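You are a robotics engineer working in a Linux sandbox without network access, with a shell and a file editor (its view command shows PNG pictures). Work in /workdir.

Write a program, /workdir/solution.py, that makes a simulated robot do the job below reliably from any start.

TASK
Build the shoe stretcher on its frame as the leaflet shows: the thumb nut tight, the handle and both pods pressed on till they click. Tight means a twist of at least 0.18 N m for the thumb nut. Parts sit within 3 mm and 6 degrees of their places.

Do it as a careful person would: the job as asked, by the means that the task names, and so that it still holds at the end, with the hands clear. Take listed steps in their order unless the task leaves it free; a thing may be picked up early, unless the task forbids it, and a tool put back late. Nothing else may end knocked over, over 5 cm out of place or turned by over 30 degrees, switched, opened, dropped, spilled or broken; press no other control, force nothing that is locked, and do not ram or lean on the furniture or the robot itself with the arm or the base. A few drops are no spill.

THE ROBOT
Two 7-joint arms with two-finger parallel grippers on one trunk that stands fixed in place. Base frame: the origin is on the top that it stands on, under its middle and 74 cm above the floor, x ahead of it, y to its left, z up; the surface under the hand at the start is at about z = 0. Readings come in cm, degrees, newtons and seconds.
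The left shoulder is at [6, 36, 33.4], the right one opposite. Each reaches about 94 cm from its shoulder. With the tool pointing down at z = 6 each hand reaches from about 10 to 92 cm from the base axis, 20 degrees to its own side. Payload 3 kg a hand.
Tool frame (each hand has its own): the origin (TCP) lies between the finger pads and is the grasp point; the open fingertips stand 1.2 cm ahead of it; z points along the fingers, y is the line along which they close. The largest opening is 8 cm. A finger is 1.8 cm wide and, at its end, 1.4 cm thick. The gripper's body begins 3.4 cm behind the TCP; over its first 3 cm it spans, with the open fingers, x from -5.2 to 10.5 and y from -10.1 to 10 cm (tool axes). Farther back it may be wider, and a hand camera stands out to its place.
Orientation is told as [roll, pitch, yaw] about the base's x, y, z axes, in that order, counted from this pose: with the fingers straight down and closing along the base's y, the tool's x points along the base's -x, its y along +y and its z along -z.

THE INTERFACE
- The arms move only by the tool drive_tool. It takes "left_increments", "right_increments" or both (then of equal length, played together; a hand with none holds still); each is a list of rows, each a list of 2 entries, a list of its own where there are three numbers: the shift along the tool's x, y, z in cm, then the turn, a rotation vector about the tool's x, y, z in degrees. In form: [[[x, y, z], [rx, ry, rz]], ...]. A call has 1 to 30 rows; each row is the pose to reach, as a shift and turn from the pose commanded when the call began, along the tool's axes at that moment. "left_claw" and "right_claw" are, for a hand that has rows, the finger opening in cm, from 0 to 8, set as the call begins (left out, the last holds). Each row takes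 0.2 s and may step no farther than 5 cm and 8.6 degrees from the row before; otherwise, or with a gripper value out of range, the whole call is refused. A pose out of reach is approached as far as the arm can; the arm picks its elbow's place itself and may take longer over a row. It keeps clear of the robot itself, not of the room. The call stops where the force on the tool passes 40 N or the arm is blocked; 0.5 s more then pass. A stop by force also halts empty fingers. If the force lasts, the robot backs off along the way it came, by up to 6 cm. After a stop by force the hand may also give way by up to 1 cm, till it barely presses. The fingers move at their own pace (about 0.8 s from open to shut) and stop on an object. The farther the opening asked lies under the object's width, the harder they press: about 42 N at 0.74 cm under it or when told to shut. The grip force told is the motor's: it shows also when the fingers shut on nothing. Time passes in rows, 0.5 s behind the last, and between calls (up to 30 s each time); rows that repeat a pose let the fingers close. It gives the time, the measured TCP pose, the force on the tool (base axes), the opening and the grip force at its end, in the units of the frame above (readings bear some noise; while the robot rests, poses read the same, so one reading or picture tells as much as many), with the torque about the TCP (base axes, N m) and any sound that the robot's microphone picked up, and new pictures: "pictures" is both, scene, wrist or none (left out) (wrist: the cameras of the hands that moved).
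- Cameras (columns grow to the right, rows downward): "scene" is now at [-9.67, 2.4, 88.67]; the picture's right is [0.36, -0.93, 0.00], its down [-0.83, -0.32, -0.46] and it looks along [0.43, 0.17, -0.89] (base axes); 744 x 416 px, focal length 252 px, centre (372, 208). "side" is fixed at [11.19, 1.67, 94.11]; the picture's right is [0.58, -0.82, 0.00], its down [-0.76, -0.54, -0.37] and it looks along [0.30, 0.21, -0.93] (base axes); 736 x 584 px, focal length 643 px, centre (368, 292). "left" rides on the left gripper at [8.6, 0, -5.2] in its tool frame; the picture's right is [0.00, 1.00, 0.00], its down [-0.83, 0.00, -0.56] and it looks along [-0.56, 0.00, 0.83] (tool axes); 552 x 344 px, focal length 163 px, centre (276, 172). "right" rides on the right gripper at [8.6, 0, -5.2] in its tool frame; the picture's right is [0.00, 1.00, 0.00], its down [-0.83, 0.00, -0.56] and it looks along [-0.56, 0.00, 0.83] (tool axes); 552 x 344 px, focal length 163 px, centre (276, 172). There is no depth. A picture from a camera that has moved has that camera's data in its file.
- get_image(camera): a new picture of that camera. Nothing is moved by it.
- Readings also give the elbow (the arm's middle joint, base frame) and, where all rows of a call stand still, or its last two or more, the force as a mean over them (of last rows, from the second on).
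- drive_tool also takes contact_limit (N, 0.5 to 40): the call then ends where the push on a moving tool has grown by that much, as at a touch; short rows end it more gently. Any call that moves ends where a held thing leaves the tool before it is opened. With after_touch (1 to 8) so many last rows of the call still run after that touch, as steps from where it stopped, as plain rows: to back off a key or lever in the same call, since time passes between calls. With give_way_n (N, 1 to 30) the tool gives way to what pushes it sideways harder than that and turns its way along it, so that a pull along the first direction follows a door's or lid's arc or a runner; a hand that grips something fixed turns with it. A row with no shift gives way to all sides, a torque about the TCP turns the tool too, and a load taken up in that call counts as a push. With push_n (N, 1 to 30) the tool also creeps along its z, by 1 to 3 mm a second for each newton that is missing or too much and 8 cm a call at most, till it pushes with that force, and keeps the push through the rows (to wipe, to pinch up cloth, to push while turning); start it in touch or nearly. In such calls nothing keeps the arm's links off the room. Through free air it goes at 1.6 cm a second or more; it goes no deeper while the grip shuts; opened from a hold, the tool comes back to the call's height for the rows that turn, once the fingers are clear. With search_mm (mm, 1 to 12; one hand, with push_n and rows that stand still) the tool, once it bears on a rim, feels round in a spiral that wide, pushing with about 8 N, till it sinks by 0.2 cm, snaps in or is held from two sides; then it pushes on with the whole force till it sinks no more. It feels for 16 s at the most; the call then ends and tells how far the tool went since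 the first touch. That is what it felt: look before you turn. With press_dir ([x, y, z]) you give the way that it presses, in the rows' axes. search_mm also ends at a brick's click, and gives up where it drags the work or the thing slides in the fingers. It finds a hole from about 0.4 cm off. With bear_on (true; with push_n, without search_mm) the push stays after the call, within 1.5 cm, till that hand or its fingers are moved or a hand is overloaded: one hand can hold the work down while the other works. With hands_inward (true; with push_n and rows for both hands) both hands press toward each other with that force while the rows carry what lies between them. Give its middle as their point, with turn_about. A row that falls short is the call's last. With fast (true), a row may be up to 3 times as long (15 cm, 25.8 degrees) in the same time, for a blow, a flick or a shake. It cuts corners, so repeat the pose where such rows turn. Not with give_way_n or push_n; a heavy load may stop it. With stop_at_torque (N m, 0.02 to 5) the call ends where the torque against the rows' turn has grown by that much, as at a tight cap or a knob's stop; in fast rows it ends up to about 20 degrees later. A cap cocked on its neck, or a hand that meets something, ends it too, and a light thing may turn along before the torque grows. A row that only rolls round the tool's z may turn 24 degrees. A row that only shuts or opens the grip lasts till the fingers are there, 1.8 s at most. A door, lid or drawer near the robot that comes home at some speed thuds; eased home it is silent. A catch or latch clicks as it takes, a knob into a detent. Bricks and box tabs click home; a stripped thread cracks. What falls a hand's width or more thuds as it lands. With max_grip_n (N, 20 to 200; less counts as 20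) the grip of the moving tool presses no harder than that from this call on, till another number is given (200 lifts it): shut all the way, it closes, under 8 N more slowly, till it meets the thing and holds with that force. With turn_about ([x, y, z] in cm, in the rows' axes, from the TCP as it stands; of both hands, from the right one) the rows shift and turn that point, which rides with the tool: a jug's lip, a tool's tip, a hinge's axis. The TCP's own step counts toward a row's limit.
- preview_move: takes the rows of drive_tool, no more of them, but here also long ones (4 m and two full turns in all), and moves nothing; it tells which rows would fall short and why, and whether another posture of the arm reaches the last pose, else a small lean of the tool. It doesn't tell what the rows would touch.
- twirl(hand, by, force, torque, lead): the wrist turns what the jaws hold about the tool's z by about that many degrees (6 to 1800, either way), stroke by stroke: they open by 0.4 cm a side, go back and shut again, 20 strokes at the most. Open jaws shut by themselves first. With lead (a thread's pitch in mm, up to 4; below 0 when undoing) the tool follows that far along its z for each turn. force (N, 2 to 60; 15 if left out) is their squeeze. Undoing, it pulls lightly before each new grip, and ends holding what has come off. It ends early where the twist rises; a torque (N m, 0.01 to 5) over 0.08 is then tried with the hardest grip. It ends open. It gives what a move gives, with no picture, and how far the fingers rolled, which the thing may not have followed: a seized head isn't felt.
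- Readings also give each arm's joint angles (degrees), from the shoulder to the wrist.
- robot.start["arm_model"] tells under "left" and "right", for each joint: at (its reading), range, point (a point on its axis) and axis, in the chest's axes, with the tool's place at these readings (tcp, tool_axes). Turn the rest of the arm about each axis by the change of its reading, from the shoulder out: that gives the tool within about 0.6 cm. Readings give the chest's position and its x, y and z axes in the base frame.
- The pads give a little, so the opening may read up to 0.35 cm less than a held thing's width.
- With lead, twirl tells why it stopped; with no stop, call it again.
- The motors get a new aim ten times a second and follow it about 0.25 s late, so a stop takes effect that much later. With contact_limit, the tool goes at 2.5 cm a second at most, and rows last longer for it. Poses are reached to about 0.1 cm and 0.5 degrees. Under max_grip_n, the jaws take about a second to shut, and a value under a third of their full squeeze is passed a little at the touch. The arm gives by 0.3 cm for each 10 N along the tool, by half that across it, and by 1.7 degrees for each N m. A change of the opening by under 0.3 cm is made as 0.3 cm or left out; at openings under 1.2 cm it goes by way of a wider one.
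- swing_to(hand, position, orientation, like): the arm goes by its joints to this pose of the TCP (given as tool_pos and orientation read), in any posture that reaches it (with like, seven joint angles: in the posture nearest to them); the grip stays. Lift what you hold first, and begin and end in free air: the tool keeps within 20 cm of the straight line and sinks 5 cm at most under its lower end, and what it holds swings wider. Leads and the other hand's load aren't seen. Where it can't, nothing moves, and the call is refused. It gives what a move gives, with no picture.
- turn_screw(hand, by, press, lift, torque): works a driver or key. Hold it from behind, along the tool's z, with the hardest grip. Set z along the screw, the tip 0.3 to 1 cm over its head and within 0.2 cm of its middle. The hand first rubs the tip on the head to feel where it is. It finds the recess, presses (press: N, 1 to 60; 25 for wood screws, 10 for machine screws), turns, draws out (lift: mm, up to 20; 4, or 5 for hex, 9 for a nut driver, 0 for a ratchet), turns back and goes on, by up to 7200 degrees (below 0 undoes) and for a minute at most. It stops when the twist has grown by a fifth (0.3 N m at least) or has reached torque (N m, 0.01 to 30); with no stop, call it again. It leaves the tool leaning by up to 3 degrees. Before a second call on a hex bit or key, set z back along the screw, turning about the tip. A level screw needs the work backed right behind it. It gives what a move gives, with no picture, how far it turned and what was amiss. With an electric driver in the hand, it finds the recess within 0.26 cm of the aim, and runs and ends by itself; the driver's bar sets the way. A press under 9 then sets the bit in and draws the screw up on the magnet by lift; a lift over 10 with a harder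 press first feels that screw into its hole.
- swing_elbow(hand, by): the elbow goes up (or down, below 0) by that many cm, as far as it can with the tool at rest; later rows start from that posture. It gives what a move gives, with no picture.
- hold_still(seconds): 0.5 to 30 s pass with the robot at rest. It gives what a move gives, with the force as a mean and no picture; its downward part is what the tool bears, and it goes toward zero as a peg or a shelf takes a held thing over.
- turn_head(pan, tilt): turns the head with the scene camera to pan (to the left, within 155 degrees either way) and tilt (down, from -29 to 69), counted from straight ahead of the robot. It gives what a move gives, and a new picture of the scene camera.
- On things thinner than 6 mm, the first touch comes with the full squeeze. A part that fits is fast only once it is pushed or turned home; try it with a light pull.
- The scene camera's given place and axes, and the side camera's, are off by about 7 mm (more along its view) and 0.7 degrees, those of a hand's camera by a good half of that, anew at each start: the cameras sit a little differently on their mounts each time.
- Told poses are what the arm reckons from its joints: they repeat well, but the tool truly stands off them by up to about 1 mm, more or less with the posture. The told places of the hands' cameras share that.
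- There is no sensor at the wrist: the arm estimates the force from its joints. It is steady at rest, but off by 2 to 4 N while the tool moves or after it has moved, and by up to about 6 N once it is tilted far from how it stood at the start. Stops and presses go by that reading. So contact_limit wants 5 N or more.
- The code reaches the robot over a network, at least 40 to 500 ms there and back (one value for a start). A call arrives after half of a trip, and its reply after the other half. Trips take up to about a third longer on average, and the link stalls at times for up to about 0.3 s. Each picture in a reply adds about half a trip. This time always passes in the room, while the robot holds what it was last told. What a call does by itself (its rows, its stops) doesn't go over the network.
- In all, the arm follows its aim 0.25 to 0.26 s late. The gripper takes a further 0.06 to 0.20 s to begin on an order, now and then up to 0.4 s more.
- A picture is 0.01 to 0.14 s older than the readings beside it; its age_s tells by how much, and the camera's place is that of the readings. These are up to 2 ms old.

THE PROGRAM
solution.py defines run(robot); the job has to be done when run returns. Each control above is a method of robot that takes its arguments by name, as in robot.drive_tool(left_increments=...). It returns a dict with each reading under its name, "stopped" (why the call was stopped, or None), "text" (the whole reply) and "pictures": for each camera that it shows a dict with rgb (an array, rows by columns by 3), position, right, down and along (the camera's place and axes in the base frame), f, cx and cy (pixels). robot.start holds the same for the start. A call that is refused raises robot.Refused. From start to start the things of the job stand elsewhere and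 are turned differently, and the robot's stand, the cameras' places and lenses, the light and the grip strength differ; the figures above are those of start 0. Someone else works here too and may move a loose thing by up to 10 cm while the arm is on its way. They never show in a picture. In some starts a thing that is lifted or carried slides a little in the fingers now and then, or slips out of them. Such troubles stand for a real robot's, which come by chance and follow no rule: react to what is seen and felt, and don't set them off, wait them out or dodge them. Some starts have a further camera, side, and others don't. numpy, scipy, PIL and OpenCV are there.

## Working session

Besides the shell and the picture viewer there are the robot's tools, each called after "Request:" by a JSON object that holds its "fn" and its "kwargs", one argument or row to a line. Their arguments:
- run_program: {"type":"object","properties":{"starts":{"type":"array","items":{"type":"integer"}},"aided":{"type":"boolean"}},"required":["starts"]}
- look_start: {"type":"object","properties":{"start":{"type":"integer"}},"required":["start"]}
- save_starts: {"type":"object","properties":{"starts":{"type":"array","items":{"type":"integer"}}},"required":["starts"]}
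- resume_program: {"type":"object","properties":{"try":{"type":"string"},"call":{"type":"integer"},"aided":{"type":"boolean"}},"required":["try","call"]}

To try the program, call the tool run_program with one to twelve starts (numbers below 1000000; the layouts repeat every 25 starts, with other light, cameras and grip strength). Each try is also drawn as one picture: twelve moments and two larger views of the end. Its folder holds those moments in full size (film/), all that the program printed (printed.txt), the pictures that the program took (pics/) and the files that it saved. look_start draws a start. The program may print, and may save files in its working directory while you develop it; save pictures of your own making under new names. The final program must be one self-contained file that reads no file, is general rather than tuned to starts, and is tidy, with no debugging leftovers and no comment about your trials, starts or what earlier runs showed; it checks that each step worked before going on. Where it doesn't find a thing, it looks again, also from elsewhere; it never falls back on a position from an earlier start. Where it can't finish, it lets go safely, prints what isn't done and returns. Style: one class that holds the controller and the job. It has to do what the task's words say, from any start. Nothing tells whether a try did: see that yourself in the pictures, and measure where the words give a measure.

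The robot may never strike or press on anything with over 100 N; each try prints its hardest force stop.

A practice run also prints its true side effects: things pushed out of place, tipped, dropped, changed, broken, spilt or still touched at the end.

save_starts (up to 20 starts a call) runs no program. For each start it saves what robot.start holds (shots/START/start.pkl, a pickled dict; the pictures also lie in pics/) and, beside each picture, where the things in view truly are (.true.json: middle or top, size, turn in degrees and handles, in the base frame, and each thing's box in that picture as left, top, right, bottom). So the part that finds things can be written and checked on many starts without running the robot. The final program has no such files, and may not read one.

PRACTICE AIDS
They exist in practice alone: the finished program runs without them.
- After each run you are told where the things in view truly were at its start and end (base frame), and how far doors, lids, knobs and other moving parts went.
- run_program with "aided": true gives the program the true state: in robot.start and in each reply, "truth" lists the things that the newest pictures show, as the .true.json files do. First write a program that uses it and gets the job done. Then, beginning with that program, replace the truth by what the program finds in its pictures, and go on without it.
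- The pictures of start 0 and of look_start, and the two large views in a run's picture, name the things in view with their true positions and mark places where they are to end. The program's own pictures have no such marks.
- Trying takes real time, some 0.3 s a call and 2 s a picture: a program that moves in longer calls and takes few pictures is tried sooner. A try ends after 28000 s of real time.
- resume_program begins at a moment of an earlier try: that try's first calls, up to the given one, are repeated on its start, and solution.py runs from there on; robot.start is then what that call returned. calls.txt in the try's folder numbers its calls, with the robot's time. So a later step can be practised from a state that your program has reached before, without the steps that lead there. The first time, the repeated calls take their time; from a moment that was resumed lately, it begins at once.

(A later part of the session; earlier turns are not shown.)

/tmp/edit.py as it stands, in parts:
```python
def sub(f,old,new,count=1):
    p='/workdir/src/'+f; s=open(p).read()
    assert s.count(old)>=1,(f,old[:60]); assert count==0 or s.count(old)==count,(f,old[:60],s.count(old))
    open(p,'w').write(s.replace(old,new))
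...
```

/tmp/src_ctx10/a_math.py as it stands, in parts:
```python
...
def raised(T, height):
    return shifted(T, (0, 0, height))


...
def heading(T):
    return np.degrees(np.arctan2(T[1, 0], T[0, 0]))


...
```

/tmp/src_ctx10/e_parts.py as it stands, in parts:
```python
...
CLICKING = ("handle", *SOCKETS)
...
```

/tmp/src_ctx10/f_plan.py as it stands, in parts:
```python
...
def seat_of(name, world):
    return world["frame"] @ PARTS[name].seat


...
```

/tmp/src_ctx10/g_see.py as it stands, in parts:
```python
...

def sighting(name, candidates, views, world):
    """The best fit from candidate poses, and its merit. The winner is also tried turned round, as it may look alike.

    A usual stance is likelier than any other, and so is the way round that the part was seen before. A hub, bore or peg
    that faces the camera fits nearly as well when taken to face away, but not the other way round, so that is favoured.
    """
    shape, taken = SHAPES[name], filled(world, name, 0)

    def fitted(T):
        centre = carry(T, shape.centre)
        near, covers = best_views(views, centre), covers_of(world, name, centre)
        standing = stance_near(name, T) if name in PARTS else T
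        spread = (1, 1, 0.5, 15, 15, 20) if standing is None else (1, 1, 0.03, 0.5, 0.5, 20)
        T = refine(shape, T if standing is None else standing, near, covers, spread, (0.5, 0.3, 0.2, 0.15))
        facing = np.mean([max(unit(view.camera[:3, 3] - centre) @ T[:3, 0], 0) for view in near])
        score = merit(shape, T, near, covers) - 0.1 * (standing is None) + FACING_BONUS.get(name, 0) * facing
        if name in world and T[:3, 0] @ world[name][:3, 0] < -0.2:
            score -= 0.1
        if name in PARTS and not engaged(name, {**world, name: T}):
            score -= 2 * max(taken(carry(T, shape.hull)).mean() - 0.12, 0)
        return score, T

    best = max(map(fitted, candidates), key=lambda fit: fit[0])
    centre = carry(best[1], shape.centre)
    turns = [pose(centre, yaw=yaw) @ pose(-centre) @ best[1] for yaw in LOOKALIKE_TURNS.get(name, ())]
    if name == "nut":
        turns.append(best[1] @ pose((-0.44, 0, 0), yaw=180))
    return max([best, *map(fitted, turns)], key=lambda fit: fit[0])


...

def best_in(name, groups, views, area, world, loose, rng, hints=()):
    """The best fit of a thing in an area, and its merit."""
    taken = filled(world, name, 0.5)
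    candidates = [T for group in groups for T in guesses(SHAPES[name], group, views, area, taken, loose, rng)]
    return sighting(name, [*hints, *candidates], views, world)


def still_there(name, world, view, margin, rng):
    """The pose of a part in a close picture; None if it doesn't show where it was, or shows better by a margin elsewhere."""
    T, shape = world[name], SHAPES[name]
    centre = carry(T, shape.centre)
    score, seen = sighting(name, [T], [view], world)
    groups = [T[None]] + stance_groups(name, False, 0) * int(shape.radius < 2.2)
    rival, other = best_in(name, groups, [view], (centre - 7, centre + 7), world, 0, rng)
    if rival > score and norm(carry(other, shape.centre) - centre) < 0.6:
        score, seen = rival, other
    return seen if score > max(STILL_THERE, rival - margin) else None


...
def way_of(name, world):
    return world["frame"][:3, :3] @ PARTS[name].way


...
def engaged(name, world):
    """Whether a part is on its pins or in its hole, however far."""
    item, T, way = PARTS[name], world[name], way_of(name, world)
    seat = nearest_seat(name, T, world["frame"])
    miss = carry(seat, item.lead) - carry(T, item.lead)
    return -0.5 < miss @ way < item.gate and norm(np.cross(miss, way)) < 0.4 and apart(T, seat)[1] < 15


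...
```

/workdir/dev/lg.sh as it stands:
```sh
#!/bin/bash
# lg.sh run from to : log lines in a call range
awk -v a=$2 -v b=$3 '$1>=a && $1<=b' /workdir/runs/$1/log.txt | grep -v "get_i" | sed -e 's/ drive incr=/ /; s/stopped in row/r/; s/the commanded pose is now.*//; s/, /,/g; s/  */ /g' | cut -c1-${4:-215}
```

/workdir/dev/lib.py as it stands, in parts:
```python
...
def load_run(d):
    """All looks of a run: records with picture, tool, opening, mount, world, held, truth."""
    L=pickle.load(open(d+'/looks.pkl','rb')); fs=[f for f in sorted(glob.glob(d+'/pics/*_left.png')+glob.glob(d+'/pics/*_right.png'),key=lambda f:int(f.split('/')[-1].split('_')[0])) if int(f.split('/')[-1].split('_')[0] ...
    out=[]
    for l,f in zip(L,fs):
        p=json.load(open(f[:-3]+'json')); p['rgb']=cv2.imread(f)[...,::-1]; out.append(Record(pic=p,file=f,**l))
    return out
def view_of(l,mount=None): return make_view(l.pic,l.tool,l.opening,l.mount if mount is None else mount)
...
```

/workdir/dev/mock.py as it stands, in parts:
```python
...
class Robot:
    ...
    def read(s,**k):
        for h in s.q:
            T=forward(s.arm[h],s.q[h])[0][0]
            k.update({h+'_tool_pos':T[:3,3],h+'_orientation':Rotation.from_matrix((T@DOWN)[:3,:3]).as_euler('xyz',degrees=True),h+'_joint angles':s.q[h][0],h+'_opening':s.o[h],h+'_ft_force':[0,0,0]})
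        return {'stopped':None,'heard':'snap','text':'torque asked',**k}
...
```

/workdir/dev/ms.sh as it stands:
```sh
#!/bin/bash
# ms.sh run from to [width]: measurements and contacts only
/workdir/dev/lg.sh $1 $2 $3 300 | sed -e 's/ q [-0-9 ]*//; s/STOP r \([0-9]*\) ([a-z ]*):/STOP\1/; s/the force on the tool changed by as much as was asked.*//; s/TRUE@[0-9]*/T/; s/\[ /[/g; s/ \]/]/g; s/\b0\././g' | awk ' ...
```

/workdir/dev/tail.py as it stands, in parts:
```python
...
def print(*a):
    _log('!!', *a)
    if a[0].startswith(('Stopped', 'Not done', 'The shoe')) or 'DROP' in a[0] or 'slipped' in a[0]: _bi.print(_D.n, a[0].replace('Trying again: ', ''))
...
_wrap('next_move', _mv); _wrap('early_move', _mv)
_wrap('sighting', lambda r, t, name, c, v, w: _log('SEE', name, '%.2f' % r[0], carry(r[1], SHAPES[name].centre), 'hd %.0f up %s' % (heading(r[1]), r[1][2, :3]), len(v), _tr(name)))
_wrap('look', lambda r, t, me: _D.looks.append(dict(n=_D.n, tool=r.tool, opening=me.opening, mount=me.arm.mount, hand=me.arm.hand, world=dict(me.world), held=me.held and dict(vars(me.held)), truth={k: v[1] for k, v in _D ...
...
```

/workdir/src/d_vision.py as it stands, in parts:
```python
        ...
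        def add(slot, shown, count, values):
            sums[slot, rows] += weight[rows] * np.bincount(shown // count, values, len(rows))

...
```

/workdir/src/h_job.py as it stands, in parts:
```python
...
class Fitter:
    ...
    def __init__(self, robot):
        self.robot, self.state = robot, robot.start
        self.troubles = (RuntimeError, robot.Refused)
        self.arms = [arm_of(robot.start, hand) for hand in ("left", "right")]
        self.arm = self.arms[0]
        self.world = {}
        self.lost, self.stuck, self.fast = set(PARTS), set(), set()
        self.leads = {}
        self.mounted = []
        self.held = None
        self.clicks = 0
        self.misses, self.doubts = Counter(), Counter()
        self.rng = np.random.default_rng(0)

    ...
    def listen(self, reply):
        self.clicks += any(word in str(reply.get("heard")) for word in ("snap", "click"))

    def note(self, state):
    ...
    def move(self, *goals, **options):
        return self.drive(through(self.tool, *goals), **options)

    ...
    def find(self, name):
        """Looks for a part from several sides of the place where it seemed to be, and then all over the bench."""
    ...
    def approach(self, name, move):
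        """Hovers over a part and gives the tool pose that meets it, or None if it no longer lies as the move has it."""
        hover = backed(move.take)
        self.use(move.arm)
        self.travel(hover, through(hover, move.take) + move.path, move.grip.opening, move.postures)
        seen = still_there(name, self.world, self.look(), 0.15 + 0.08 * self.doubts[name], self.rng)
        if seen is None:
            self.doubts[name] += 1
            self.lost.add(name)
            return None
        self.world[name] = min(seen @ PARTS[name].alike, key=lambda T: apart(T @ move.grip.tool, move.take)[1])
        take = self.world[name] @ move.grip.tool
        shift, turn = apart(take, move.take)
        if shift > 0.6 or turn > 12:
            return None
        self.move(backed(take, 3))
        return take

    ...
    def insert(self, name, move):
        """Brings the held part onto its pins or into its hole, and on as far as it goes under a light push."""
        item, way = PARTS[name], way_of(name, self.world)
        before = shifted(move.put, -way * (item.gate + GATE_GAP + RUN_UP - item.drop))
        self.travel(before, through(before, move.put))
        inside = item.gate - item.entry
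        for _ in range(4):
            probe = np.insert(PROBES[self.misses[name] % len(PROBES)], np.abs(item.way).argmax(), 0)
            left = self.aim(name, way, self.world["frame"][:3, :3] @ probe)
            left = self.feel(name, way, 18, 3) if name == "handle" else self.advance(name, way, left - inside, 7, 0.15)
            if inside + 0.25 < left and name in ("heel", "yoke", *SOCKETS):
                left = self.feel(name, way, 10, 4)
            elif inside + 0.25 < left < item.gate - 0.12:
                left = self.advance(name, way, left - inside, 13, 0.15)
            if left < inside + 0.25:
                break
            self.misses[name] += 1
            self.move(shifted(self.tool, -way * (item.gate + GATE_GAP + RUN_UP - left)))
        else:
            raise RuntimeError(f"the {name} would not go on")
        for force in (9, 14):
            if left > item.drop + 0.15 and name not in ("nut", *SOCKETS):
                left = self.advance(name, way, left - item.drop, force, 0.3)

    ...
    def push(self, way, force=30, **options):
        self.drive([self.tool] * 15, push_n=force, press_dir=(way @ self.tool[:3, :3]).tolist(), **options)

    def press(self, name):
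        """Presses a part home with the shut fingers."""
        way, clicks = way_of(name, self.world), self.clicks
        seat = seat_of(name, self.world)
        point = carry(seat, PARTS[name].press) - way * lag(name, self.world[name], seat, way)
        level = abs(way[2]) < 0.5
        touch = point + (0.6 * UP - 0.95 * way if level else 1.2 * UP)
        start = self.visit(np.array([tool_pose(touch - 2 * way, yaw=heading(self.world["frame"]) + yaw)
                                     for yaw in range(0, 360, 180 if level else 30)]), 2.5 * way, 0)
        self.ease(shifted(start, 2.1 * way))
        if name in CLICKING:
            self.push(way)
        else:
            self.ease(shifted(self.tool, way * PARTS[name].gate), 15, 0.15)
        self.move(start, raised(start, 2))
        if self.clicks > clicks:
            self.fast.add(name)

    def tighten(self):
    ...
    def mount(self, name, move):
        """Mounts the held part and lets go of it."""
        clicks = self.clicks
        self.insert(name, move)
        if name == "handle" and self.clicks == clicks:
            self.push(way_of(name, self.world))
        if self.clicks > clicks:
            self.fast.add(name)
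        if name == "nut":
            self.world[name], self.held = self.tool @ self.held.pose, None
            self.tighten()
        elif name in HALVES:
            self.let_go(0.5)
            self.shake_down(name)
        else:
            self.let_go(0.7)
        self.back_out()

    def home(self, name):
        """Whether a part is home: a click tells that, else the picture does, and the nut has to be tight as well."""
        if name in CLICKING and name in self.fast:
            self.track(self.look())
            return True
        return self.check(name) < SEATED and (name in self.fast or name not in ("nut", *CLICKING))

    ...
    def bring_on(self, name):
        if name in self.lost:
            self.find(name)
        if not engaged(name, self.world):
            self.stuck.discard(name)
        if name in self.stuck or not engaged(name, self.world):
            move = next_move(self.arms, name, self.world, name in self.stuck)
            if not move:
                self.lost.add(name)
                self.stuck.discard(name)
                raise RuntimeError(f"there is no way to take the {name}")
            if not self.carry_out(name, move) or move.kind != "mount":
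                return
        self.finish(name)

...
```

View /workdir/pics/look.png

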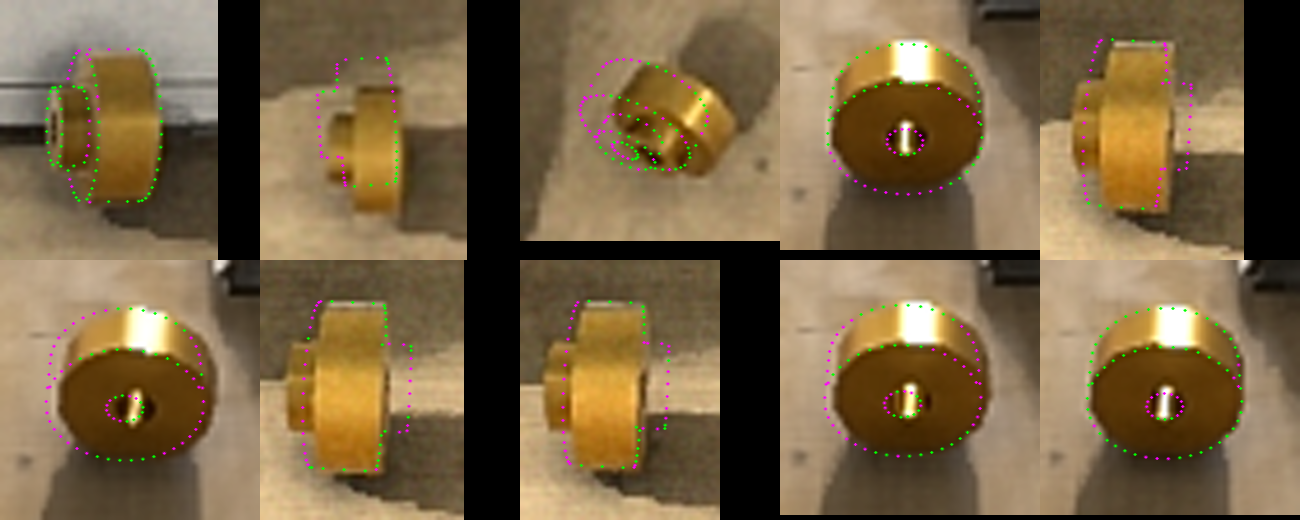

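```bash
cd /workdir; export OMP_NUM_THREADS=1; dev/ms.sh 038_start402 262 300 200 | tail -16; echo; dev/ms.sh 038_start403 272 284 200; echo; dev/lg.sh 038_start403 297 304 230; python dev/v_look.py 038_start403 301,303,305,309 4 "(190,90,360,260)"
```

```text
267 691 SEAT white pod s0.87 off [-.01 . .14] [-. -.2 .] 
268 695 . L 12 claw=.0 > [38.97,2.36,8.79] [-.2,.0,-59.9] F [-.4,-.4,-.8] o .0
269 697 . L 10 cont=8 > [39.03,2.38,6.87] [.1,.0,-60.3] F [-.8,.6,2.9] o .0
270 701 . L 15 push=30 pres=[-.0,-.0,1.0] > [39.14,2.34,6.72] [.3,-.2,-60.3] F [-5.2,5.5,27.6] o .0{'heard': 'snap'}
272 702 PLAN blue pod left stage c7.9 take [31.39 -7.69 1.38] 0,0,85 put [31.29 -11.39 1.38] 0,0,20 w2.6 n51 13.8s
275 724 SEE blue pod 2.36 [31.33 -8.03 .8] hd -96 up [-. -. 1.] 1 
275 724 SEE blue pod 2.36 [31.33 -8.03 .8] hd -96 up [-. -. 1.] 1 
277 729 . L 13 cont=10 > [31.32,-7.74,1.42] [-.1,.1,83.9] F [-.7,.6,-1.6] o 2.61
278 731 . L 1 claw=.0 > [31.32,-7.74,1.42] [-.1,.1,83.9] F [-.9,.6,-1.8] o 1.48
283 741 MEAS blue pod s0.86 slid [.03 -. .04 -.1 .14 .09] miss [4.11 13.23 .16] [31.1 -84.8 .] fr [. -.01 -.01] c [30.99 -11.48 2.73] 
285 744 . L 7 cont=8 > [31.3,-11.46,1.52] [-.1,.2,20.1] F [-.4,1.7,2.1] o 1.48
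287 747 PLAN blue pod right mount c3.2 take [32.09 -11.1 1.51] 0,-12,-160 put [33.4 1.01 5.22] 0,78,-150 w2.8 n26 1.5s
296 767 SEE blue pod 2.42 [31.06 -11.53 .8] hd -158 up [-. -. 1.] 1 
296 767 SEE blue pod 2.44 [31.07 -11.53 .8] hd -158 up [-. -. 1.] 1 
298 773 . R 13 cont=10 > [32.2,-11.03,1.51] [-.1,-11.9,-158.0] F [-1.1,.2,.3] o 2.81
299 774 . R 1 claw=.0 > [32.2,-11.03,1.51] [-.1,-11.9,-158.0] F [-1.1,.2,.3] o 1.48

272 663 MEAS white pod s0.83 slid [.11 .02 .19 -.3 .32 .14] miss [-.03 -.09 -1.95] [-.4 -.1 .] fr [-.06 .09 .] c [39.09 2.54 6.31] 
274 664 MEAS white pod s0.83 slid [.12 .02 .19 -.34 .12 .2] miss [.03 -.04 -1.31] [-.2 -.1 .] fr [-.06 .13 .01] c [39.03 2.53 5.68] 
275 667 . L 8 cont=7 > [39.33,1.57,5.83] [-.1,74.0,-70.0] F [6.2,-.5,.2] o 1.42
276 667 MEAS white pod s0.83 slid [.12 .02 .18 -.33 -.33 .27] miss [.04 .01 -.38] [.2 -.1 .] fr [-.05 .12 -.] c [39.02 2.47 4.74] 
279 670 SEAT white pod s0.92 off [-.01 . .19] [-.1 -.2 .] 
280 675 . L 12 claw=.0 > [39.02,2.4,8.92] [.0,-.1,-59.4] F [-.5,-2.2,-1.4] o .0
281 678 . L 11 cont=8 > [39.08,2.44,6.79] [.0,.0,-59.9] F [-.2,-1.1,-1.2] o .0
282 681 . L 15 push=30 pres=[-.0,-.0,1.0] > [39.23,2.37,6.58] [.1,-.2,-59.9] F [-6.1,6.4,29.9] o .0{'heard': 'snap'}
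284 682 PLAN blue pod left right c9.0 take [40.17 -9.77 1.7] 0,-20,-22 put [41.21 -12.27 1.56] 0,37,-30 w3.2 n24 4.6s

298 736 . R 1 > [40.06,-10.67,2.58] [0.2,-16.3,66.1] F [-0.1,0.0,1.9] o 1.44 q -7 31 25 140 -100 0 48 
299 741 . R 20 > [35.44,-2.89,7.49] [0.5,44.1,162.3] F [-0.4,-1.0,2.8] o 1.44 q 12 24 46 143 -91 58 -27 
300 744 . R 11 > [33.46,1.04,7.05] [0.1,73.9,-149.6] F [-1.4,-2.3,1.2] o 1.44 q 23 29 35 154 -151 80 -15 
301 744 MEAS blue pod s0.64 slid [ 0.05 -0. -0.04 0.26 -0.37 -0.38] miss [-0.01 -0.05 -1.94] [ 0.3 -0.2 0. ] fr [-0.02 -0.08 -0.06] c [34.08 1.4 5.94] 
302 745 . R 2 > [33.56,1.01,6.62] [0.1,74.4,-149.8] F [-1.2,-2.5,11.2] o 1.42 q 24 30 34 154 -151 82 -15 
303 745 MEAS blue pod s0.76 slid [ 0.04 -0.02 -0.08 0.47 -0.51 -0.15] miss [-0.05 -0.02 -1.52] [-0.1 -0.1 0. ] fr [ 0. -0.07 -0.06] c [34.14 1.37 5.52] 
304 747 . R 9 cont=7 > [33.52,0.97,6.63] [-0.1,74.2,-150.0] F [-0.8,-1.7,2.2] o 1.42 q 24 30 34 154 -151 82 -15 STOP r 3 (right hand): the force on the tool changed by as much as was asked; the 
```

View /workdir/pics/look.png

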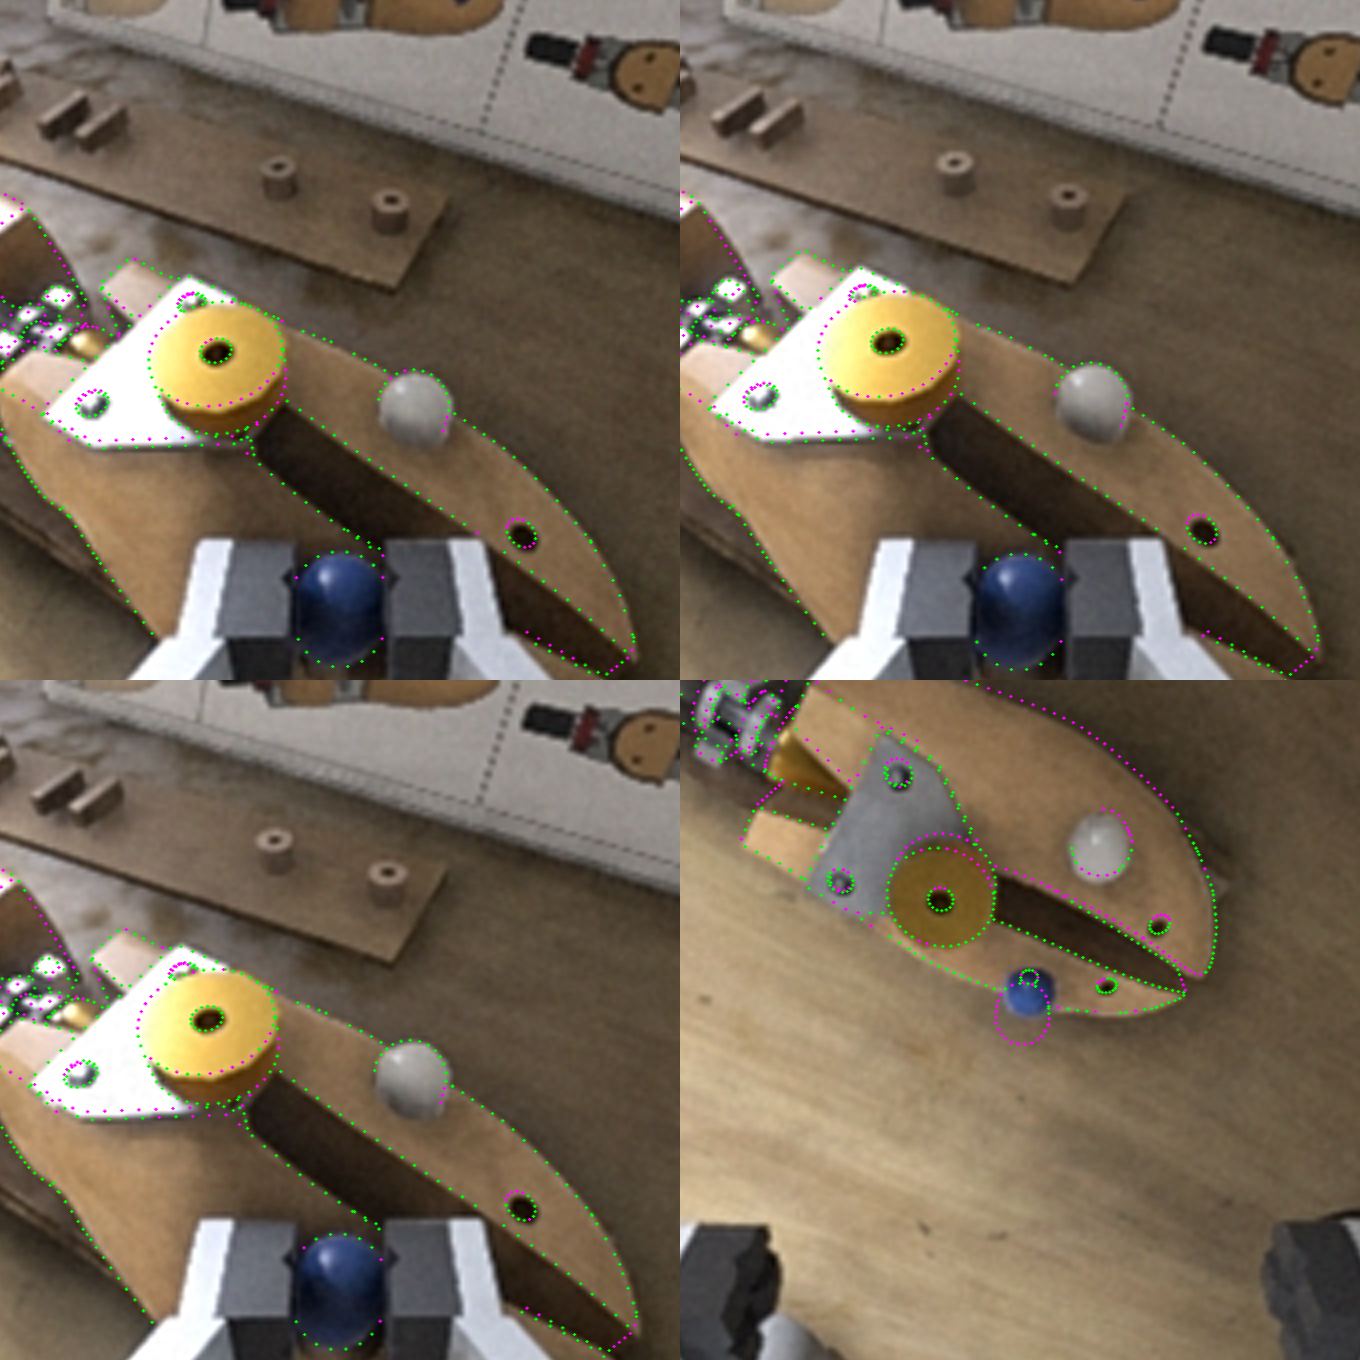

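```bash
cd /workdir; export OMP_NUM_THREADS=1; grep -n "!!" runs/038_start407/log.txt | cut -c1-120; dev/ms.sh 038_start407 300 375 210
```

```text
62: 60   154 !! The left half does not lie where it seemed to.
347:335   824 !! Trying again: the handle would not go on.
429:413   994 !! The blue pod does not lie where it seemed to.
453:436  1035 !! The shoe stretcher is built.
304 729 MEAS handle s0.76 slid [-. .01 -.08 -.05 -1.81 -.26] miss [-.06 -2.36 -.11] [1.6 . -.2] fr [. -. .03] c [36.57 37.98 3.87] 
306 730 MEAS handle s0.77 slid [.01 .01 -.09 -.03 -1.83 -.47] miss [.04 -1.77 -.02] [-.2 -. .] fr [-. -. .02] c [36.47 37.39 3.85] 
307 748 . L 15 push=18 pres=[-1.0,.0,.2] sear=3 > [36.37,37.79,4.53] [-.2,-13.1,-90.1] F [.1,5.9,2.4] o 2.38{'the left tool went since the first touch': '[-.04,-.02,-.26]'}
308 748 MEAS handle s0.75 slid [.04 .01 -.09 .06 -4.71 -.] miss [.12 -1.58 .09] [2.8 . .3] fr [-.03 -. .03] c [36.38 37.2 3.63] 
310 749 MEAS handle s0.78 slid [.06 . -.1 .16 -4.95 .03] miss [.1 -2.12 .15] [3.2 . .3] fr [-.03 -. .02] c [36.4 37.74 3.54] 
312 751 MEAS handle s0.78 slid [.07 .01 -.11 .19 -4.88 .14] miss [.05 -1.81 -.] [-.1 -. .4] fr [-.01 -. .02] c [36.47 37.42 3.83] 
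313 768 . L 15 push=18 pres=[-1.0,.0,.2] sear=3 > [36.42,37.77,4.5] [.5,-9.9,-90.2] F [-.3,6.4,1.8] o 2.38{'the left tool went since the first touch': '[-.03,-.01,-.27]'}
314 768 MEAS handle s0.81 slid [.12 -. -.13 .27 -7.21 .06] miss [.08 -1.65 .12] [2.1 . .4] fr [-.03 -. .03] c [36.42 37.27 3.62] 
316 770 MEAS handle s0.81 slid [.16 -.01 -.16 .32 -7.15 .23] miss [.06 -2.15 .18] [2.3 . .5] fr [-.02 -. .02] c [36.46 37.77 3.54] 
318 771 MEAS handle s0.84 slid [.19 . -.2 .26 -6.77 .26] miss [-.17 -1.78 -.] [-.7 -. -.1] fr [-.02 -.01 .02] c [36.67 37.4 3.85] 
319 789 . L 15 push=18 pres=[-1.0,-.0,.1] sear=3 > [36.57,37.73,4.49] [.7,-7.5,-89.4] F [-2.0,7.3,1.5] o 2.38{'the left tool went since the first touch': '[-.04,-.01,-.22]'}
320 789 MEAS handle s0.82 slid [.26 -.01 -.21 .36 -10.67 .22] miss [-.08 -1.74 .] [3.2 . -.3] fr [-.01 -. .02] c [36.57 37.35 3.69] 
322 790 MEAS handle s0.86 slid [.31 -.02 -.25 .39 -10.58 .] miss [-.13 -2.15 .03] [3. . -.5] fr [-.03 -. .02] c [36.6 37.76 3.67] 
324 792 MEAS handle s0.84 slid [.34 -.02 -.28 .37 -10.14 -.17] miss [.2 -1.83 .03] [-.5 -. -.2] fr [-.01 -. .01] c [36.3 37.45 3.8] 
325 809 . L 15 push=18 pres=[-1.0,-.0,.1] sear=3 > [36.63,37.66,4.69] [1.3,-4.1,-89.9] F [-.9,6.6,-1.4] o 2.38{'the left tool went since the first touch': '[.29,.0,.11]'}
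326 809 MEAS handle s0.86 slid [.38 -.02 -.27 .38 -12.69 -.04] miss [-.11 -1.8 -.22] [1.8 . -.] fr [. . .] c [36.62 37.42 3.94] 
331 818 MEAS handle s0.84 slid [.38 -.02 -.3 .44 -11.26 -.] miss [.81 -14.57 .6] [-6.3 -. 151.1] fr [. . -.] c [36.83 45.84 3.24] 
333 822 . L 7 cont=8 > [36.83,45.61,2.15] [.3,-3.7,118.8] F [.1,.0,.9] o 2.38STOP7 
335 824 !! Trying again: the handle would not go on.
340 830 SEE handle 2.13 [36.54 46.39 1.23] hd -60 up [-. -. 1.] 2 
340 830 PLAN handle left mount c2.3 take [36.24 46.92 2.24] 0,15,-60 put [36.51 36.23 4.81] 0,15,-90 w3.7 n17 1.0s
342 836 SEE handle 2.51 [36.67 46.38 1.23] hd -61 up [. . 1.] 1 
342 836 SEE handle 2.51 [36.67 46.38 1.23] hd -61 up [. . 1.] 1 
344 841 . L 13 cont=10 > [36.36,46.96,2.32] [-.2,14.7,-61.4] F [1.4,.2,.6] o 3.76
345 842 . L 1 claw=.0 > [36.37,46.96,2.32] [-.2,14.7,-61.4] F [1.5,.2,.6] o 2.31
349 845 MEAS handle s0.80 slid [.05 -.04 .22 .22 -6.16 -.94] miss [-.12 -2.33 -.18] [6.1 . -1.2] fr [. -. .] c [36.59 37.94 3.74] 
351 846 MEAS handle s0.90 slid [.07 -.04 .22 .23 -6.47 -.64] miss [.13 -1.79 -.17] [.3 . .3] fr [. -. .] c [36.4 37.41 3.96] 
353 848 MEAS handle s0.86 slid [.07 -.05 .21 .21 -6.32 -.18] miss [.02 -1.79 -.13] [.1 . .7] fr [. . -.] c [36.53 37.41 3.93] 
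354 854 . L 15 push=18 pres=[-.9,.0,-.4] sear=3 > [36.61,35.73,5.14] [-.2,21.7,-90.7] F [.2,2.0,-.5] o 2.31STOP15 it sank and bears again,or is held from two sides; the com {'the left tool went since the first 
355 854 MEAS handle s0.89 slid [.11 -.04 .21 .05 -8.71 -.15] miss [-.03 .36 -.28] [2. . .6] fr [-. . -.] c [36.56 35.26 4.] 
358 857 PLAN white pod left stage c14.1 take [47.07 39.03 1.38] 0,0,-132 put [45.47 47.09 1.38] 0,0,-130 w3.1 n17 52.1s
360 889 SEE white pod 2.00 [47.06 39.11 .8] hd 80 up [-. . 1.] 1 
360 889 SEE white pod 2.00 [47.06 39.11 .8] hd 80 up [-. . 1.] 1 
362 895 . L 13 cont=10 > [47.08,38.98,1.37] [-.1,.1,-130.2] F [.8,-.2,.4] o 3.04
363 896 . L 1 claw=.0 > [47.08,38.98,1.37] [-.1,.1,-130.2] F [.9,-.2,.3] o 1.68
367 899 MEAS white pod s0.79 slid [-.04 -.05 -.04 -.17 -.21 1.43] miss [-6.72 -35.95 .46] [-88.2 16.2 -.] fr [. . .] c [45.57 47.31 2.75] 
369 902 . L 7 cont=8 > [45.55,47.15,1.36] [-.2,.2,-128.6] F [-.3,-.6,1.4] o 1.68
371 905 PLAN white pod left mount c6.1 take [45.3 46.11 1.55] 0,-16,80 put [39.32 11.78 5.52] 0,74,-70 w2.8 n43 1.1s
374 914 SEE white pod 2.21 [45.73 47.4 .8] hd 82 up [. -. 1.] 1 
374 914 SEE white pod 2.21 [45.73 47.4 .8] hd 83 up [. . 1.] 1 
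```

```bash
cd /workdir; export OMP_NUM_THREADS=1; cp -r src /tmp/src_ctx11; cat /tmp/edit.py; python - <<'E'
import sys; sys.path.insert(0,'/tmp')
from edit import *
# clicks are credited to the part being worked on
sub('h_job.py','''        self.held = None
        self.clicks = 0
''','''        self.task, self.held = None, None
''')
sub('h_job.py','''        self.clicks += any(word in str(reply.get("heard")) for word in ("snap", "click"))
''','''        """A click tells that the part being worked on has gone home."""
        if self.task in CLICKING and any(word in str(reply.get("heard")) for word in ("snap", "click")):
            self.fast.add(self.task)
''')
sub('h_job.py','''            if left < inside + 0.25:
                break
''','''            if left < inside + 0.25 or name in self.fast:
                break
''')
sub('h_job.py','''        way, clicks = way_of(name, self.world), self.clicks
        seat = seat_of(name, self.world)
''','''        way, seat = way_of(name, self.world), seat_of(name, self.world)
''')
sub('h_job.py','''        self.move(start, raised(start, 2))
        if self.clicks > clicks:
            self.fast.add(name)
''','''        self.move(start, raised(start, 2))
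''')
sub('h_job.py','''        clicks = self.clicks
        self.insert(name, move)
        if name == "handle" and self.clicks == clicks:
            self.push(way_of(name, self.world))
        if self.clicks > clicks:
            self.fast.add(name)
''','''        self.insert(name, move)
        if name == "handle" and name not in self.fast:
            self.push(way_of(name, self.world))
''')
sub('h_job.py','''        if name in self.lost:
            self.find(name)
        if not engaged(name, self.world):
            self.stuck.discard(name)
''','''        self.task = name
        if name in self.lost:
            self.find(name)
        if not engaged(name, self.world):
            self.stuck.discard(name)
            self.fast.discard(name)
''')
# a part seen the other way round
sub('g_see.py','def sighting(name, candidates, views, world):','def sighting(name, candidates, views, world, loyalty=0.1):')
sub('g_see.py','''    A usual stance is likelier than any other, and so is the way round that the part was seen before. A hub, bore or peg
    that faces the camera fits nearly as well when taken to face away, but not the other way round, so that is favoured.
''','''    A usual stance is likelier than any other, and so, by loyalty, is the way round that the part was seen before. A hub, bore
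    or peg that faces the camera fits nearly as well when taken to face away, but not the other way round, so that is favoured.
''')
sub('g_see.py','            score -= 0.1\n','            score -= loyalty\n')
sub('g_see.py','def best_in(name, groups, views, area, world, loose, rng, hints=()):','def best_in(name, groups, views, area, world, loose, rng, hints=(), loyalty=0.1):')
sub('g_see.py','return sighting(name, [*hints, *candidates], views, world)','return sighting(name, [*hints, *candidates], views, world, loyalty)')
sub('g_see.py','score, seen = sighting(name, [T], [view], world)','score, seen = sighting(name, [T], [view], world, margin - 0.05)')
sub('g_see.py','(centre - 7, centre + 7), world, 0, rng)','(centre - 7, centre + 7), world, 0, rng, loyalty=margin - 0.05)')
sub('h_job.py','''        if shift > 0.6 or turn > 12:
            return None
''','''        if shift > 0.6 or turn > 12:
            self.doubts[name] += turn > 120
            return None
''')
E
sed -i "s/_wrap('sighting', lambda r, t, name, c, v, w:/_wrap('sighting', lambda r, t, name, c, v, w, *a:/" dev/tail.py
cat > /tmp/nutm.py <<'E'
exec(open('/workdir/dev/lib.py').read())
L=load_run('/workdir/runs/038_start409')
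rng=np.random.default_rng(0)
for l in L:
    if l.n in (223,228,233,238,243,254,259):
        v=view_of(l)
        out=[]
        for d in range(5):
            s=still_there('nut',l.world,v,0.15+0.08*d,rng)
            out.append(None if s is None else round(heading(s)))
        print(l.n,l.hand,round(heading(l.world['nut'])),out)
E
python /tmp/nutm.py
```

```text
def sub(f,old,new,count=1):
    p='/workdir/src/'+f; s=open(p).read()
    assert s.count(old)>=1,(f,old[:60]); assert count==0 or s.count(old)==count,(f,old[:60],s.count(old))
    open(p,'w').write(s.replace(old,new))
def between(f,a,b,new):
    p='/workdir/src/'+f; s=open(p).read(); i=s.index(a); j=s.index(b,i+1) if b else len(s)
    open(p,'w').write(s[:i]+new+s[j:])
223 right 85 [-95, 69, 71, 69, 69]
228 left -95 [89, 89, 89, 89, -94]
233 right 89 [-95, 85, 85, 85, 100]
238 left -95 [90, 90, 90, 89, -91]
243 right 90 [-109, 71, 71, 71, 71]
254 left -94 [87, 87, -93, -93, -93]
259 right 87 [-94, 74, 105, 104, 107]
```

```bash
cd /workdir; export OMP_NUM_THREADS=1; python - <<'E'
import sys; sys.path.insert(0,'/tmp')
from edit import *
sub('h_job.py','''        if shift > 0.6 or turn > 12:
            self.doubts[name] += turn > 120
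            return None
''','''        if shift > 0.6 or turn > 12 + 6 * min(self.doubts[name], 3):
            self.doubts[name] += turn > 12
            return None
''')
sub('h_job.py','''        """Hovers over a part and gives the tool pose that meets it, or None if it no longer lies as the move has it."""
''','''        """Hovers over a part and gives the tool pose that meets it, or None if it no longer lies as the move has it.

        Each such doubt makes the next look less strict, so that views that disagree don't hold up the job.
        """
''')
E
dev/ms.sh 038_start424 40 130 190 | head -60; grep -h "blocked" runs/038_start410/log.txt runs/038_start407/log.txt | cut -c1-400
```

```text
 52 114 SEE heel 1.74 [10.41 65.55 2.21] hd 63 up [-. . 1.] 11 
 52 114 PLAN heel left mount c5.7 take [10.93 66.55 3.4] 0,15,63 put [36.49 45.87 4.79] 0,15,-90 w7.5 n33 1.8s
 52 114 PLAN heel None 1.8s
 52 114 PLAN nut left mount c0.5 take [37.97 66.07 1.5] 0,0,100 put [36.5 35.62 7.6] 0,0,105 w3.6 n23 1.6s
 52 114 PLAN nut None 1.6s
 52 114 PLAN white pod left stage c15.3 take [27.74 54.68 1.58] 0,15,-4 put [25.56 67. 1.57] 0,15,0 w2.6 n19 28.9s
 52 114 PLAN white pod left stage c12.1 take [28.59 54.63 1.52] 0,12,-4 put [29.16 63.25 1.51] 0,12,0 w2.8 n17 32.4s
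 57 153 SEE white pod 2.19 [27.48 54.68 .8] hd 176 up [-. . 1.] 1 
 57 153 SEE white pod 2.19 [27.48 54.67 .8] hd 176 up [-. -. 1.] 1 
 59 161 . L 13 cont=10 > [28.67,54.62,1.55] [.3,12.2,-3.7] F [.5,-.4,.8] o 2.86
 60 162 . L 1 claw=.0 > [28.67,54.62,1.55] [.3,12.2,-4.0] F [1.4,-.3,1.0] o 1.44
 64 165 MEAS white pod s0.87 slid [.13 . -. .42 .21 -.94] miss [12.27 -30.86 .27] [-.1 -90.1 .] fr [-.02 -. -.03] c [27.86 63.29 2.91] 
 66 169 . L 7 cont=8 > [29.3,63.28,1.53] [.4,11.9,-1.0] F [-.4,.2,5.9] o 1.44
 68 172 PLAN blue pod left mount c5.4 take [44.7 16.42 1.56] 0,-16,-150 put [33.63 30.77 5.23] 0,74,-120 w2.8 n29 .7s
 68 172 PLAN blue pod None .7s
 68 172 PLAN left half left shove c12.4 take [54.72 25.92 3.98] 0,30,180 put [45.72 25.92 3.98] 0,30,180 w4.9 n12 23.0s
 71 202 SEE left half 2.35 [52.29 25.92 2.21] hd -90 up [-. -. 1.] 1 
 71 202 SEE left half 2.36 [52.29 25.92 2.21] hd -90 up [-. -. 1.] 1 
 73 208 . L 13 cont=8 > [54.62,25.85,4.02] [.2,30.1,179.6] F [1.0,.7,2.7] o 4.94
 74 213 . L 20 cont=12 > [47.72,25.92,4.05] [.4,30.0,-180.0] F [3.6,-.4,2.9] o 4.94
 75 216 . L 10 cont=12 > [45.67,25.86,4.02] [.0,29.7,179.3] F [.3,-1.4,2.0] o 4.94
 82 225 SEE blue pod 2.19 [43.68 15.92 .8] hd -150 up [. -. 1.] 2 
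 87 240 SEE left half 2.32 [44.58 26.04 2.22] hd -80 up [. -. 1.] 2 
 87 240 PLAN left half left mount c0.1 take [44.85 24.86 2.02] 0,0,-80 put [38.87 32.18 6.3] 0,0,-90 w5.5 n16 .5s
 89 249 SEE left half 2.37 [44.61 26.07 2.22] hd -80 up [. -. 1.] 1 
 89 249 SEE left half 2.37 [44.61 26.07 2.22] hd -80 up [. -. 1.] 1 
 91 254 . L 13 cont=10 > [44.83,24.8,2.1] [-.1,.2,-79.8] F [.7,.2,2.0] o 5.6
 92 256 . L 1 claw=.0 > [44.85,24.8,1.99] [-.1,.2,-79.9] F [1.6,-.5,1.5] o 3.53
 96 259 MEAS left half s0.76 slid [.11 .08 -.07 -.19 -.3 -.1] miss [-.17 -.05 -5.9] [.5 .3 -.1] fr [-.04 .08 .03] c [38.95 33.54 9.58] 
 98 261 MEAS left half s0.76 slid [.11 .08 -.06 -.03 -.27 -.15] miss [.03 .04 -5.22] [.5 .2 -.2] fr [-.03 .04 .03] c [38.77 33.41 8.88] 
 99 264 . L 8 cont=7 > [38.75,32.12,7.73] [.1,-.2,-89.9] F [.4,.4,-1.2] o 3.53
100 264 MEAS left half s0.77 slid [.11 .08 -.06 -.04 -.29 -.16] miss [.02 .03 -4.32] [.5 .2 -.2] fr [-.04 .06 .02] c [38.77 33.44 7.98] 
101 268 . L 8 cont=9 > [38.81,32.08,6.3] [.1,-.2,-89.9] F [.5,-.4,.8] o 3.53
102 268 MEAS left half s0.85 slid [.11 .08 -.06 .04 -.27 -.23] miss [-.02 .05 -2.89] [.4 .1 -.3] fr [-.02 .05 .02] c [38.84 33.4 6.55] 
104 270 SEAT left half s0.91 off [-.05 -.02 -.01] [-.2 -. .2] 
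105 270 SEAT left half s0.92 off [-.05 -.02 -.01] [-.1 . .2] 
107 273 SEAT left half s0.93 off [-.04 -.01 .02] [.1 -. .2] 
107 273 PLAN right half left mount c3.6 take [30.14 19.64 2.22] 0,15,-90 put [34.1 32.22 6.49] 0,15,-90 w5.5 n18 1.9s
109 279 SEE right half 2.47 [30.2 20.94 2.22] hd -90 up [. -. 1.] 1 
109 279 SEE right half 2.47 [30.2 20.94 2.22] hd -90 up [. -. 1.] 1 
111 284 . L 13 cont=10 > [30.15,19.76,2.19] [.2,15.1,-89.7] F [1.2,-1.2,1.6] o 5.53
112 286 . L 1 claw=.0 > [30.15,19.74,2.21] [.2,15.0,-89.7] F [1.3,-1.5,1.3] o 3.49
115 289 . L 6 > [34.09,32.24,9.48] [-.2,14.9,-90.0] F [1.7,.7,1.7] o .0STOP6 the held thing left the tool; 
115 289 !! Trying again: the right half slipped out of the fingers.
118 294 SEAT right half s0.41 off [.01 . -.09] [.3 .4 -.3] 
120 297 SEAT right half s0.51 off [.01 . -.13] [.4 .4 .5] 
120 297 SEE right half 2.29 [24.42 29.43 1.19] hd -103 up [-.15 .74 -.66] 2 
120 297 PLAN right half left right c17.8 take [24.18 26.52 2.22] 0,50,-110 put [33.45 17.31 9.65] 0,-51,150 w6.8 n42 7.3s
124 317 SEE right half 2.43 [24.39 29.43 1.17] hd -102 up [-.15 .74 -.65] 1 
124 317 SEE right half 2.43 [24.39 29.43 1.17] hd -102 up [-.15 .74 -.65] 1 
126 322 . L 13 cont=10 > [24.19,26.49,2.14] [-.2,49.9,-110.1] F [-1.1,.4,2.3] o 6.8
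127 324 . L 1 claw=.0 > [24.11,26.5,2.25] [-.5,50.1,-110.3] F [-.2,-1.3,3.3] o 4.12
129 327 !! Trying again: the right half did not come between the fingers.
133   274   . R drive incr=4 > [23.02, -11.98, 5.15] [-0.3, -1.4, -79.8] F [0.7, -0.4, 1.0] o 2.72 q 5 8 35 168 -49 8 -189 STOP stopped in row 4 (right hand): the arm was blocked (arm near the robot's body); the comman 
263   652   . L drive incr=5 > [36.78, 36.26, 7.49] [-0.2, 0.1, -89.8] F [0.0, 1.2, -1.3] o 3.7 q 90 -5 -100 170 -31 10 -68 STOP stopped in row 5 (left hand): the arm was blocked (arm near the robot's body); the command 
```

```bash
cd /workdir; export OMP_NUM_THREADS=1; dev/ms.sh 038_start424 129 200 190 | head -42; dev/lg.sh 038_start407 258 268 200;  dev/lg.sh 038_start410 130 138 200
```

```text
129 327 !! Trying again: the right half did not come between the fingers.
135 338 SEE right half 2.31 [24.65 29.8 1.13] hd -109 up [-.13 .75 -.65] 2 
135 338 PLAN right half left right c22.1 take [24.74 28.1 2.26] 0,40,-101 put [34.35 19.34 8.35] 0,-61,-150 w8.0 n36 17.1s
139 366 SEE right half 2.46 [24.7 29.83 1.17] hd -109 up [-.13 .74 -.66] 1 
139 366 SEE right half 2.46 [24.7 29.83 1.17] hd -109 up [-.13 .74 -.66] 1 
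141 372 . L 13 cont=10 > [24.86,28.16,2.26] [.2,40.2,-100.6] F [-.8,1.6,1.1] o 7.99
142 374 . L 1 claw=.0 > [24.86,28.09,2.37] [.4,40.3,-100.5] F [-.7,2.7,5.9] o 4.56
144 377 !! Trying again: the right half did not come between the fingers.
150 391 SEE right half 2.37 [24.89 30.31 1.25] hd -113 up [-.07 .8 -.59] 2 
150 391 PLAN right half left shove c32.3 take [25.39 38.62 3.96] 0,30,0 put [25.39 30.62 3.96] 0,30,0 w0.0 n13 33.5s
155 433 . L 11 claw=.0 > [27.67,38.56,7.91] [-.3,30.1,-.2] F [1.8,-.3,.4] o .0
156 433 SEE right half 2.44 [24.87 30.28 1.26] hd -113 up [-.08 .8 -.6] 1 
156 433 SEE right half 2.44 [24.88 30.28 1.26] hd -113 up [-.08 .8 -.6] 1 
158 438 . L 13 cont=8 > [25.33,38.64,4.03] [.0,29.5,.4] F [.0,-2.3,-.1] o .0
159 443 . L 20 cont=12 > [25.34,31.93,3.94] [.0,29.6,.4] F [.7,-2.1,.8] o .0
160 445 . L 8 cont=12 > [25.28,30.53,4.0] [.5,29.8,.7] F [-.7,1.3,-1.1] o .0
169 464 SEE right half 2.36 [24.56 24.34 1.2] hd -118 up [-.07 .8 -.59] 2 
169 464 PLAN right half left right c17.5 take [23.62 21.6 2.43] 0,40,-121 put [33.46 17.31 9.73] 0,-55,150 w6.6 n39 5.5s
172 478 SEE right half 2.48 [24.58 24.34 1.24] hd -118 up [-.07 .8 -.6] 1 
172 478 SEE right half 2.48 [24.58 24.34 1.24] hd -118 up [-.07 .8 -.6] 1 
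174 484 . L 13 cont=10 > [23.6,21.67,2.49] [.9,40.0,-120.5] F [-.8,-3.3,.2] o 6.55
175 486 . L 1 claw=.0 > [23.6,21.46,2.78] [1.3,39.9,-120.2] F [.0,-2.4,12.1] o 3.18
180 496 MEAS right half s0.28 slid [-.15 .29 .32 27.45 4.04 24.44] miss [1.87 21.96 -3.2] [88.9 -21.7 26.2] fr [. .03 -.] c [33.3 18.34 8.97] 
182 499 . L 7 cont=8 > [33.59,16.98,10.52] [-4.5,-58.0,154.2] F [2.2,2.1,1.8] o 2.95STOP4 
189 509 SEE right half 2.21 [31.51 17.95 7.] hd -78 up [1. -. .] 2 
189 509 PLAN right half left mount c6.8 take [31.52 17.62 9.81] 0,75,73 put [34.25 30.62 6.19] 0,-15,90 w5.3 n26 .8s
196 526 SEE right half 2.28 [31.52 17.95 7.05] hd 12 up [1. -. -.] 1 
196 526 SEE right half 2.28 [31.52 17.95 7.05] hd 13 up [1. -. -.] 1 
198 532 . L 13 cont=10 > [31.6,17.63,9.82] [.5,74.8,73.2] F [1.9,1.4,-1.2] o 5.36
199 533 . L 1 claw=.0 > [31.58,17.64,9.84] [1.3,74.9,73.9] F [1.3,1.4,.3] o 3.39
258 644 . L 1 > [45.01,32.94,6.81] [-0.1,0.2,-87.0] F [1.0,-0.7,2.4] o 5.18 q 105 -33 -113 150 -67 33 -35 
259 647 . L 13 cont=10 > [44.97,32.99,3.95] [-0.1,0.2,-87.6] F [0.9,0.4,1.3] o 5.18 q 111 -37 -121 148 -74 32 -31 
260 648 . L 1 claw=0.0 > [44.93,32.99,3.95] [0.2,-0.2,-87.6] F [-0.1,0.5,-0.6] o 3.7 q 111 -37 -121 148 -75 32 -31 
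262 649 . L 1 > [44.92,32.95,5.3] [0.2,-0.2,-87.6] F [0.5,-1.2,-0.5] o 3.7 q 108 -35 -117 149 -71 32 -33 
263 652 . L 5 > [36.78,36.26,7.49] [-0.2,0.1,-89.8] F [0.0,1.2,-1.3] o 3.7 q 90 -5 -100 170 -31 10 -68 STOP r 5 (left hand): the arm was blocked (arm near the robot's body); the command 
264 655 . L 9 > [43.97,36.27,24.97] [-0.2,0.2,-89.8] F [0.0,-0.1,0.8] o 3.66 q 51 -35 -53 153 -34 55 -63 
265 656 . L swing > [44.02,36.44,24.96] [-0.1,-0.1,-89.9] F [0.6,-0.5,-0.5] o 3.66 q 44 -31 -46 154 -28 52 -69 
266 660 . L 11 > [36.54,36.45,4.31] [-0.1,0.2,-90.0] F [0.0,-0.5,0.1] o 3.66 q 44 12 -29 165 59 7 -133 
267 660 MEAS wheel s0.85 slid [ 0.02 -0.04 -0.24 0.3 -0.33 -0.6 ] miss [ 0.03 -4.25 -0.25] [ 0.1 0. -0.5] fr [ 0.01 -0. 0.01] c [36.5 36.47 4.05] 
268 661 . L 2 > [36.54,35.72,4.02] [0.0,0.2,-90.0] F [0.3,0.9,-0.7] o 3.66 q 43 13 -27 164 61 6 -134 
130 268 . R 1 > [22.92,-12.06,2.86] [-0.3,-1.6,-80.2] F [1.3,-0.9,-0.5] o 1.5 q -19 27 53 161 -84 22 -164 
131 270 . R 7 cont=8 > [23.09,-12.2,1.83] [-0.2,-1.4,-79.9] F [0.6,-0.1,0.4] o 1.5 q -18 29 50 160 -89 23 -162 
132 271 . R 1 claw=2.7 > [23.09,-12.2,1.83] [-0.3,-1.4,-79.9] F [0.5,-0.3,1.3] o 2.72 q -18 29 50 160 -89 23 -162 
133 274 . R 4 > [23.02,-11.98,5.15] [-0.3,-1.4,-79.8] F [0.7,-0.4,1.0] o 2.72 q 5 8 35 168 -49 8 -189 STOP r 4 (right hand): the arm was blocked (arm near the robot's body); the comman 
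133 274 PLAN spindle left mount c0.1 take [22.34 -8.52 1.39] 0,-2,-80 put [36.51 15.67 4.42] 0,0,-90 w2.5 n22 0.7s
134 275 . R 10 > [23.07,-11.97,5.54] [-0.3,-1.4,-79.9] F [0.2,0.3,-0.8] o 2.72 q 3 7 39 169 -44 8 -193 {'right hand out of reach,approached as far as the arm can': "row 1 (row 1: the arm would meet th
135 278 . R swing > [44.5,-35.01,17.94] [11.5,11.8,135.6] F [0.8,0.6,0.5] o 2.72 q -17 -11 23 156 -19 37 -112 
136 280 . R swing > [40.45,-53.64,36.29] [0.4,-0.9,-1.3] F [1.0,0.7,0.4] o 2.72 q -41 -31 12 144 7 66 -32 
137 283 . L 4 > [31.99,69.94,36.24] [0.0,-0.2,-0.9] F [0.7,0.5,-1.5] o 4.05 q -20 -25 -28 137 -12 66 -42 
138 284 . L swing > [53.44,32.93,32.52] [5.1,0.6,-40.1] F [0.0,2.9,-0.7] o 4.05 q 5 -13 0 134 -5 55 -32 
```

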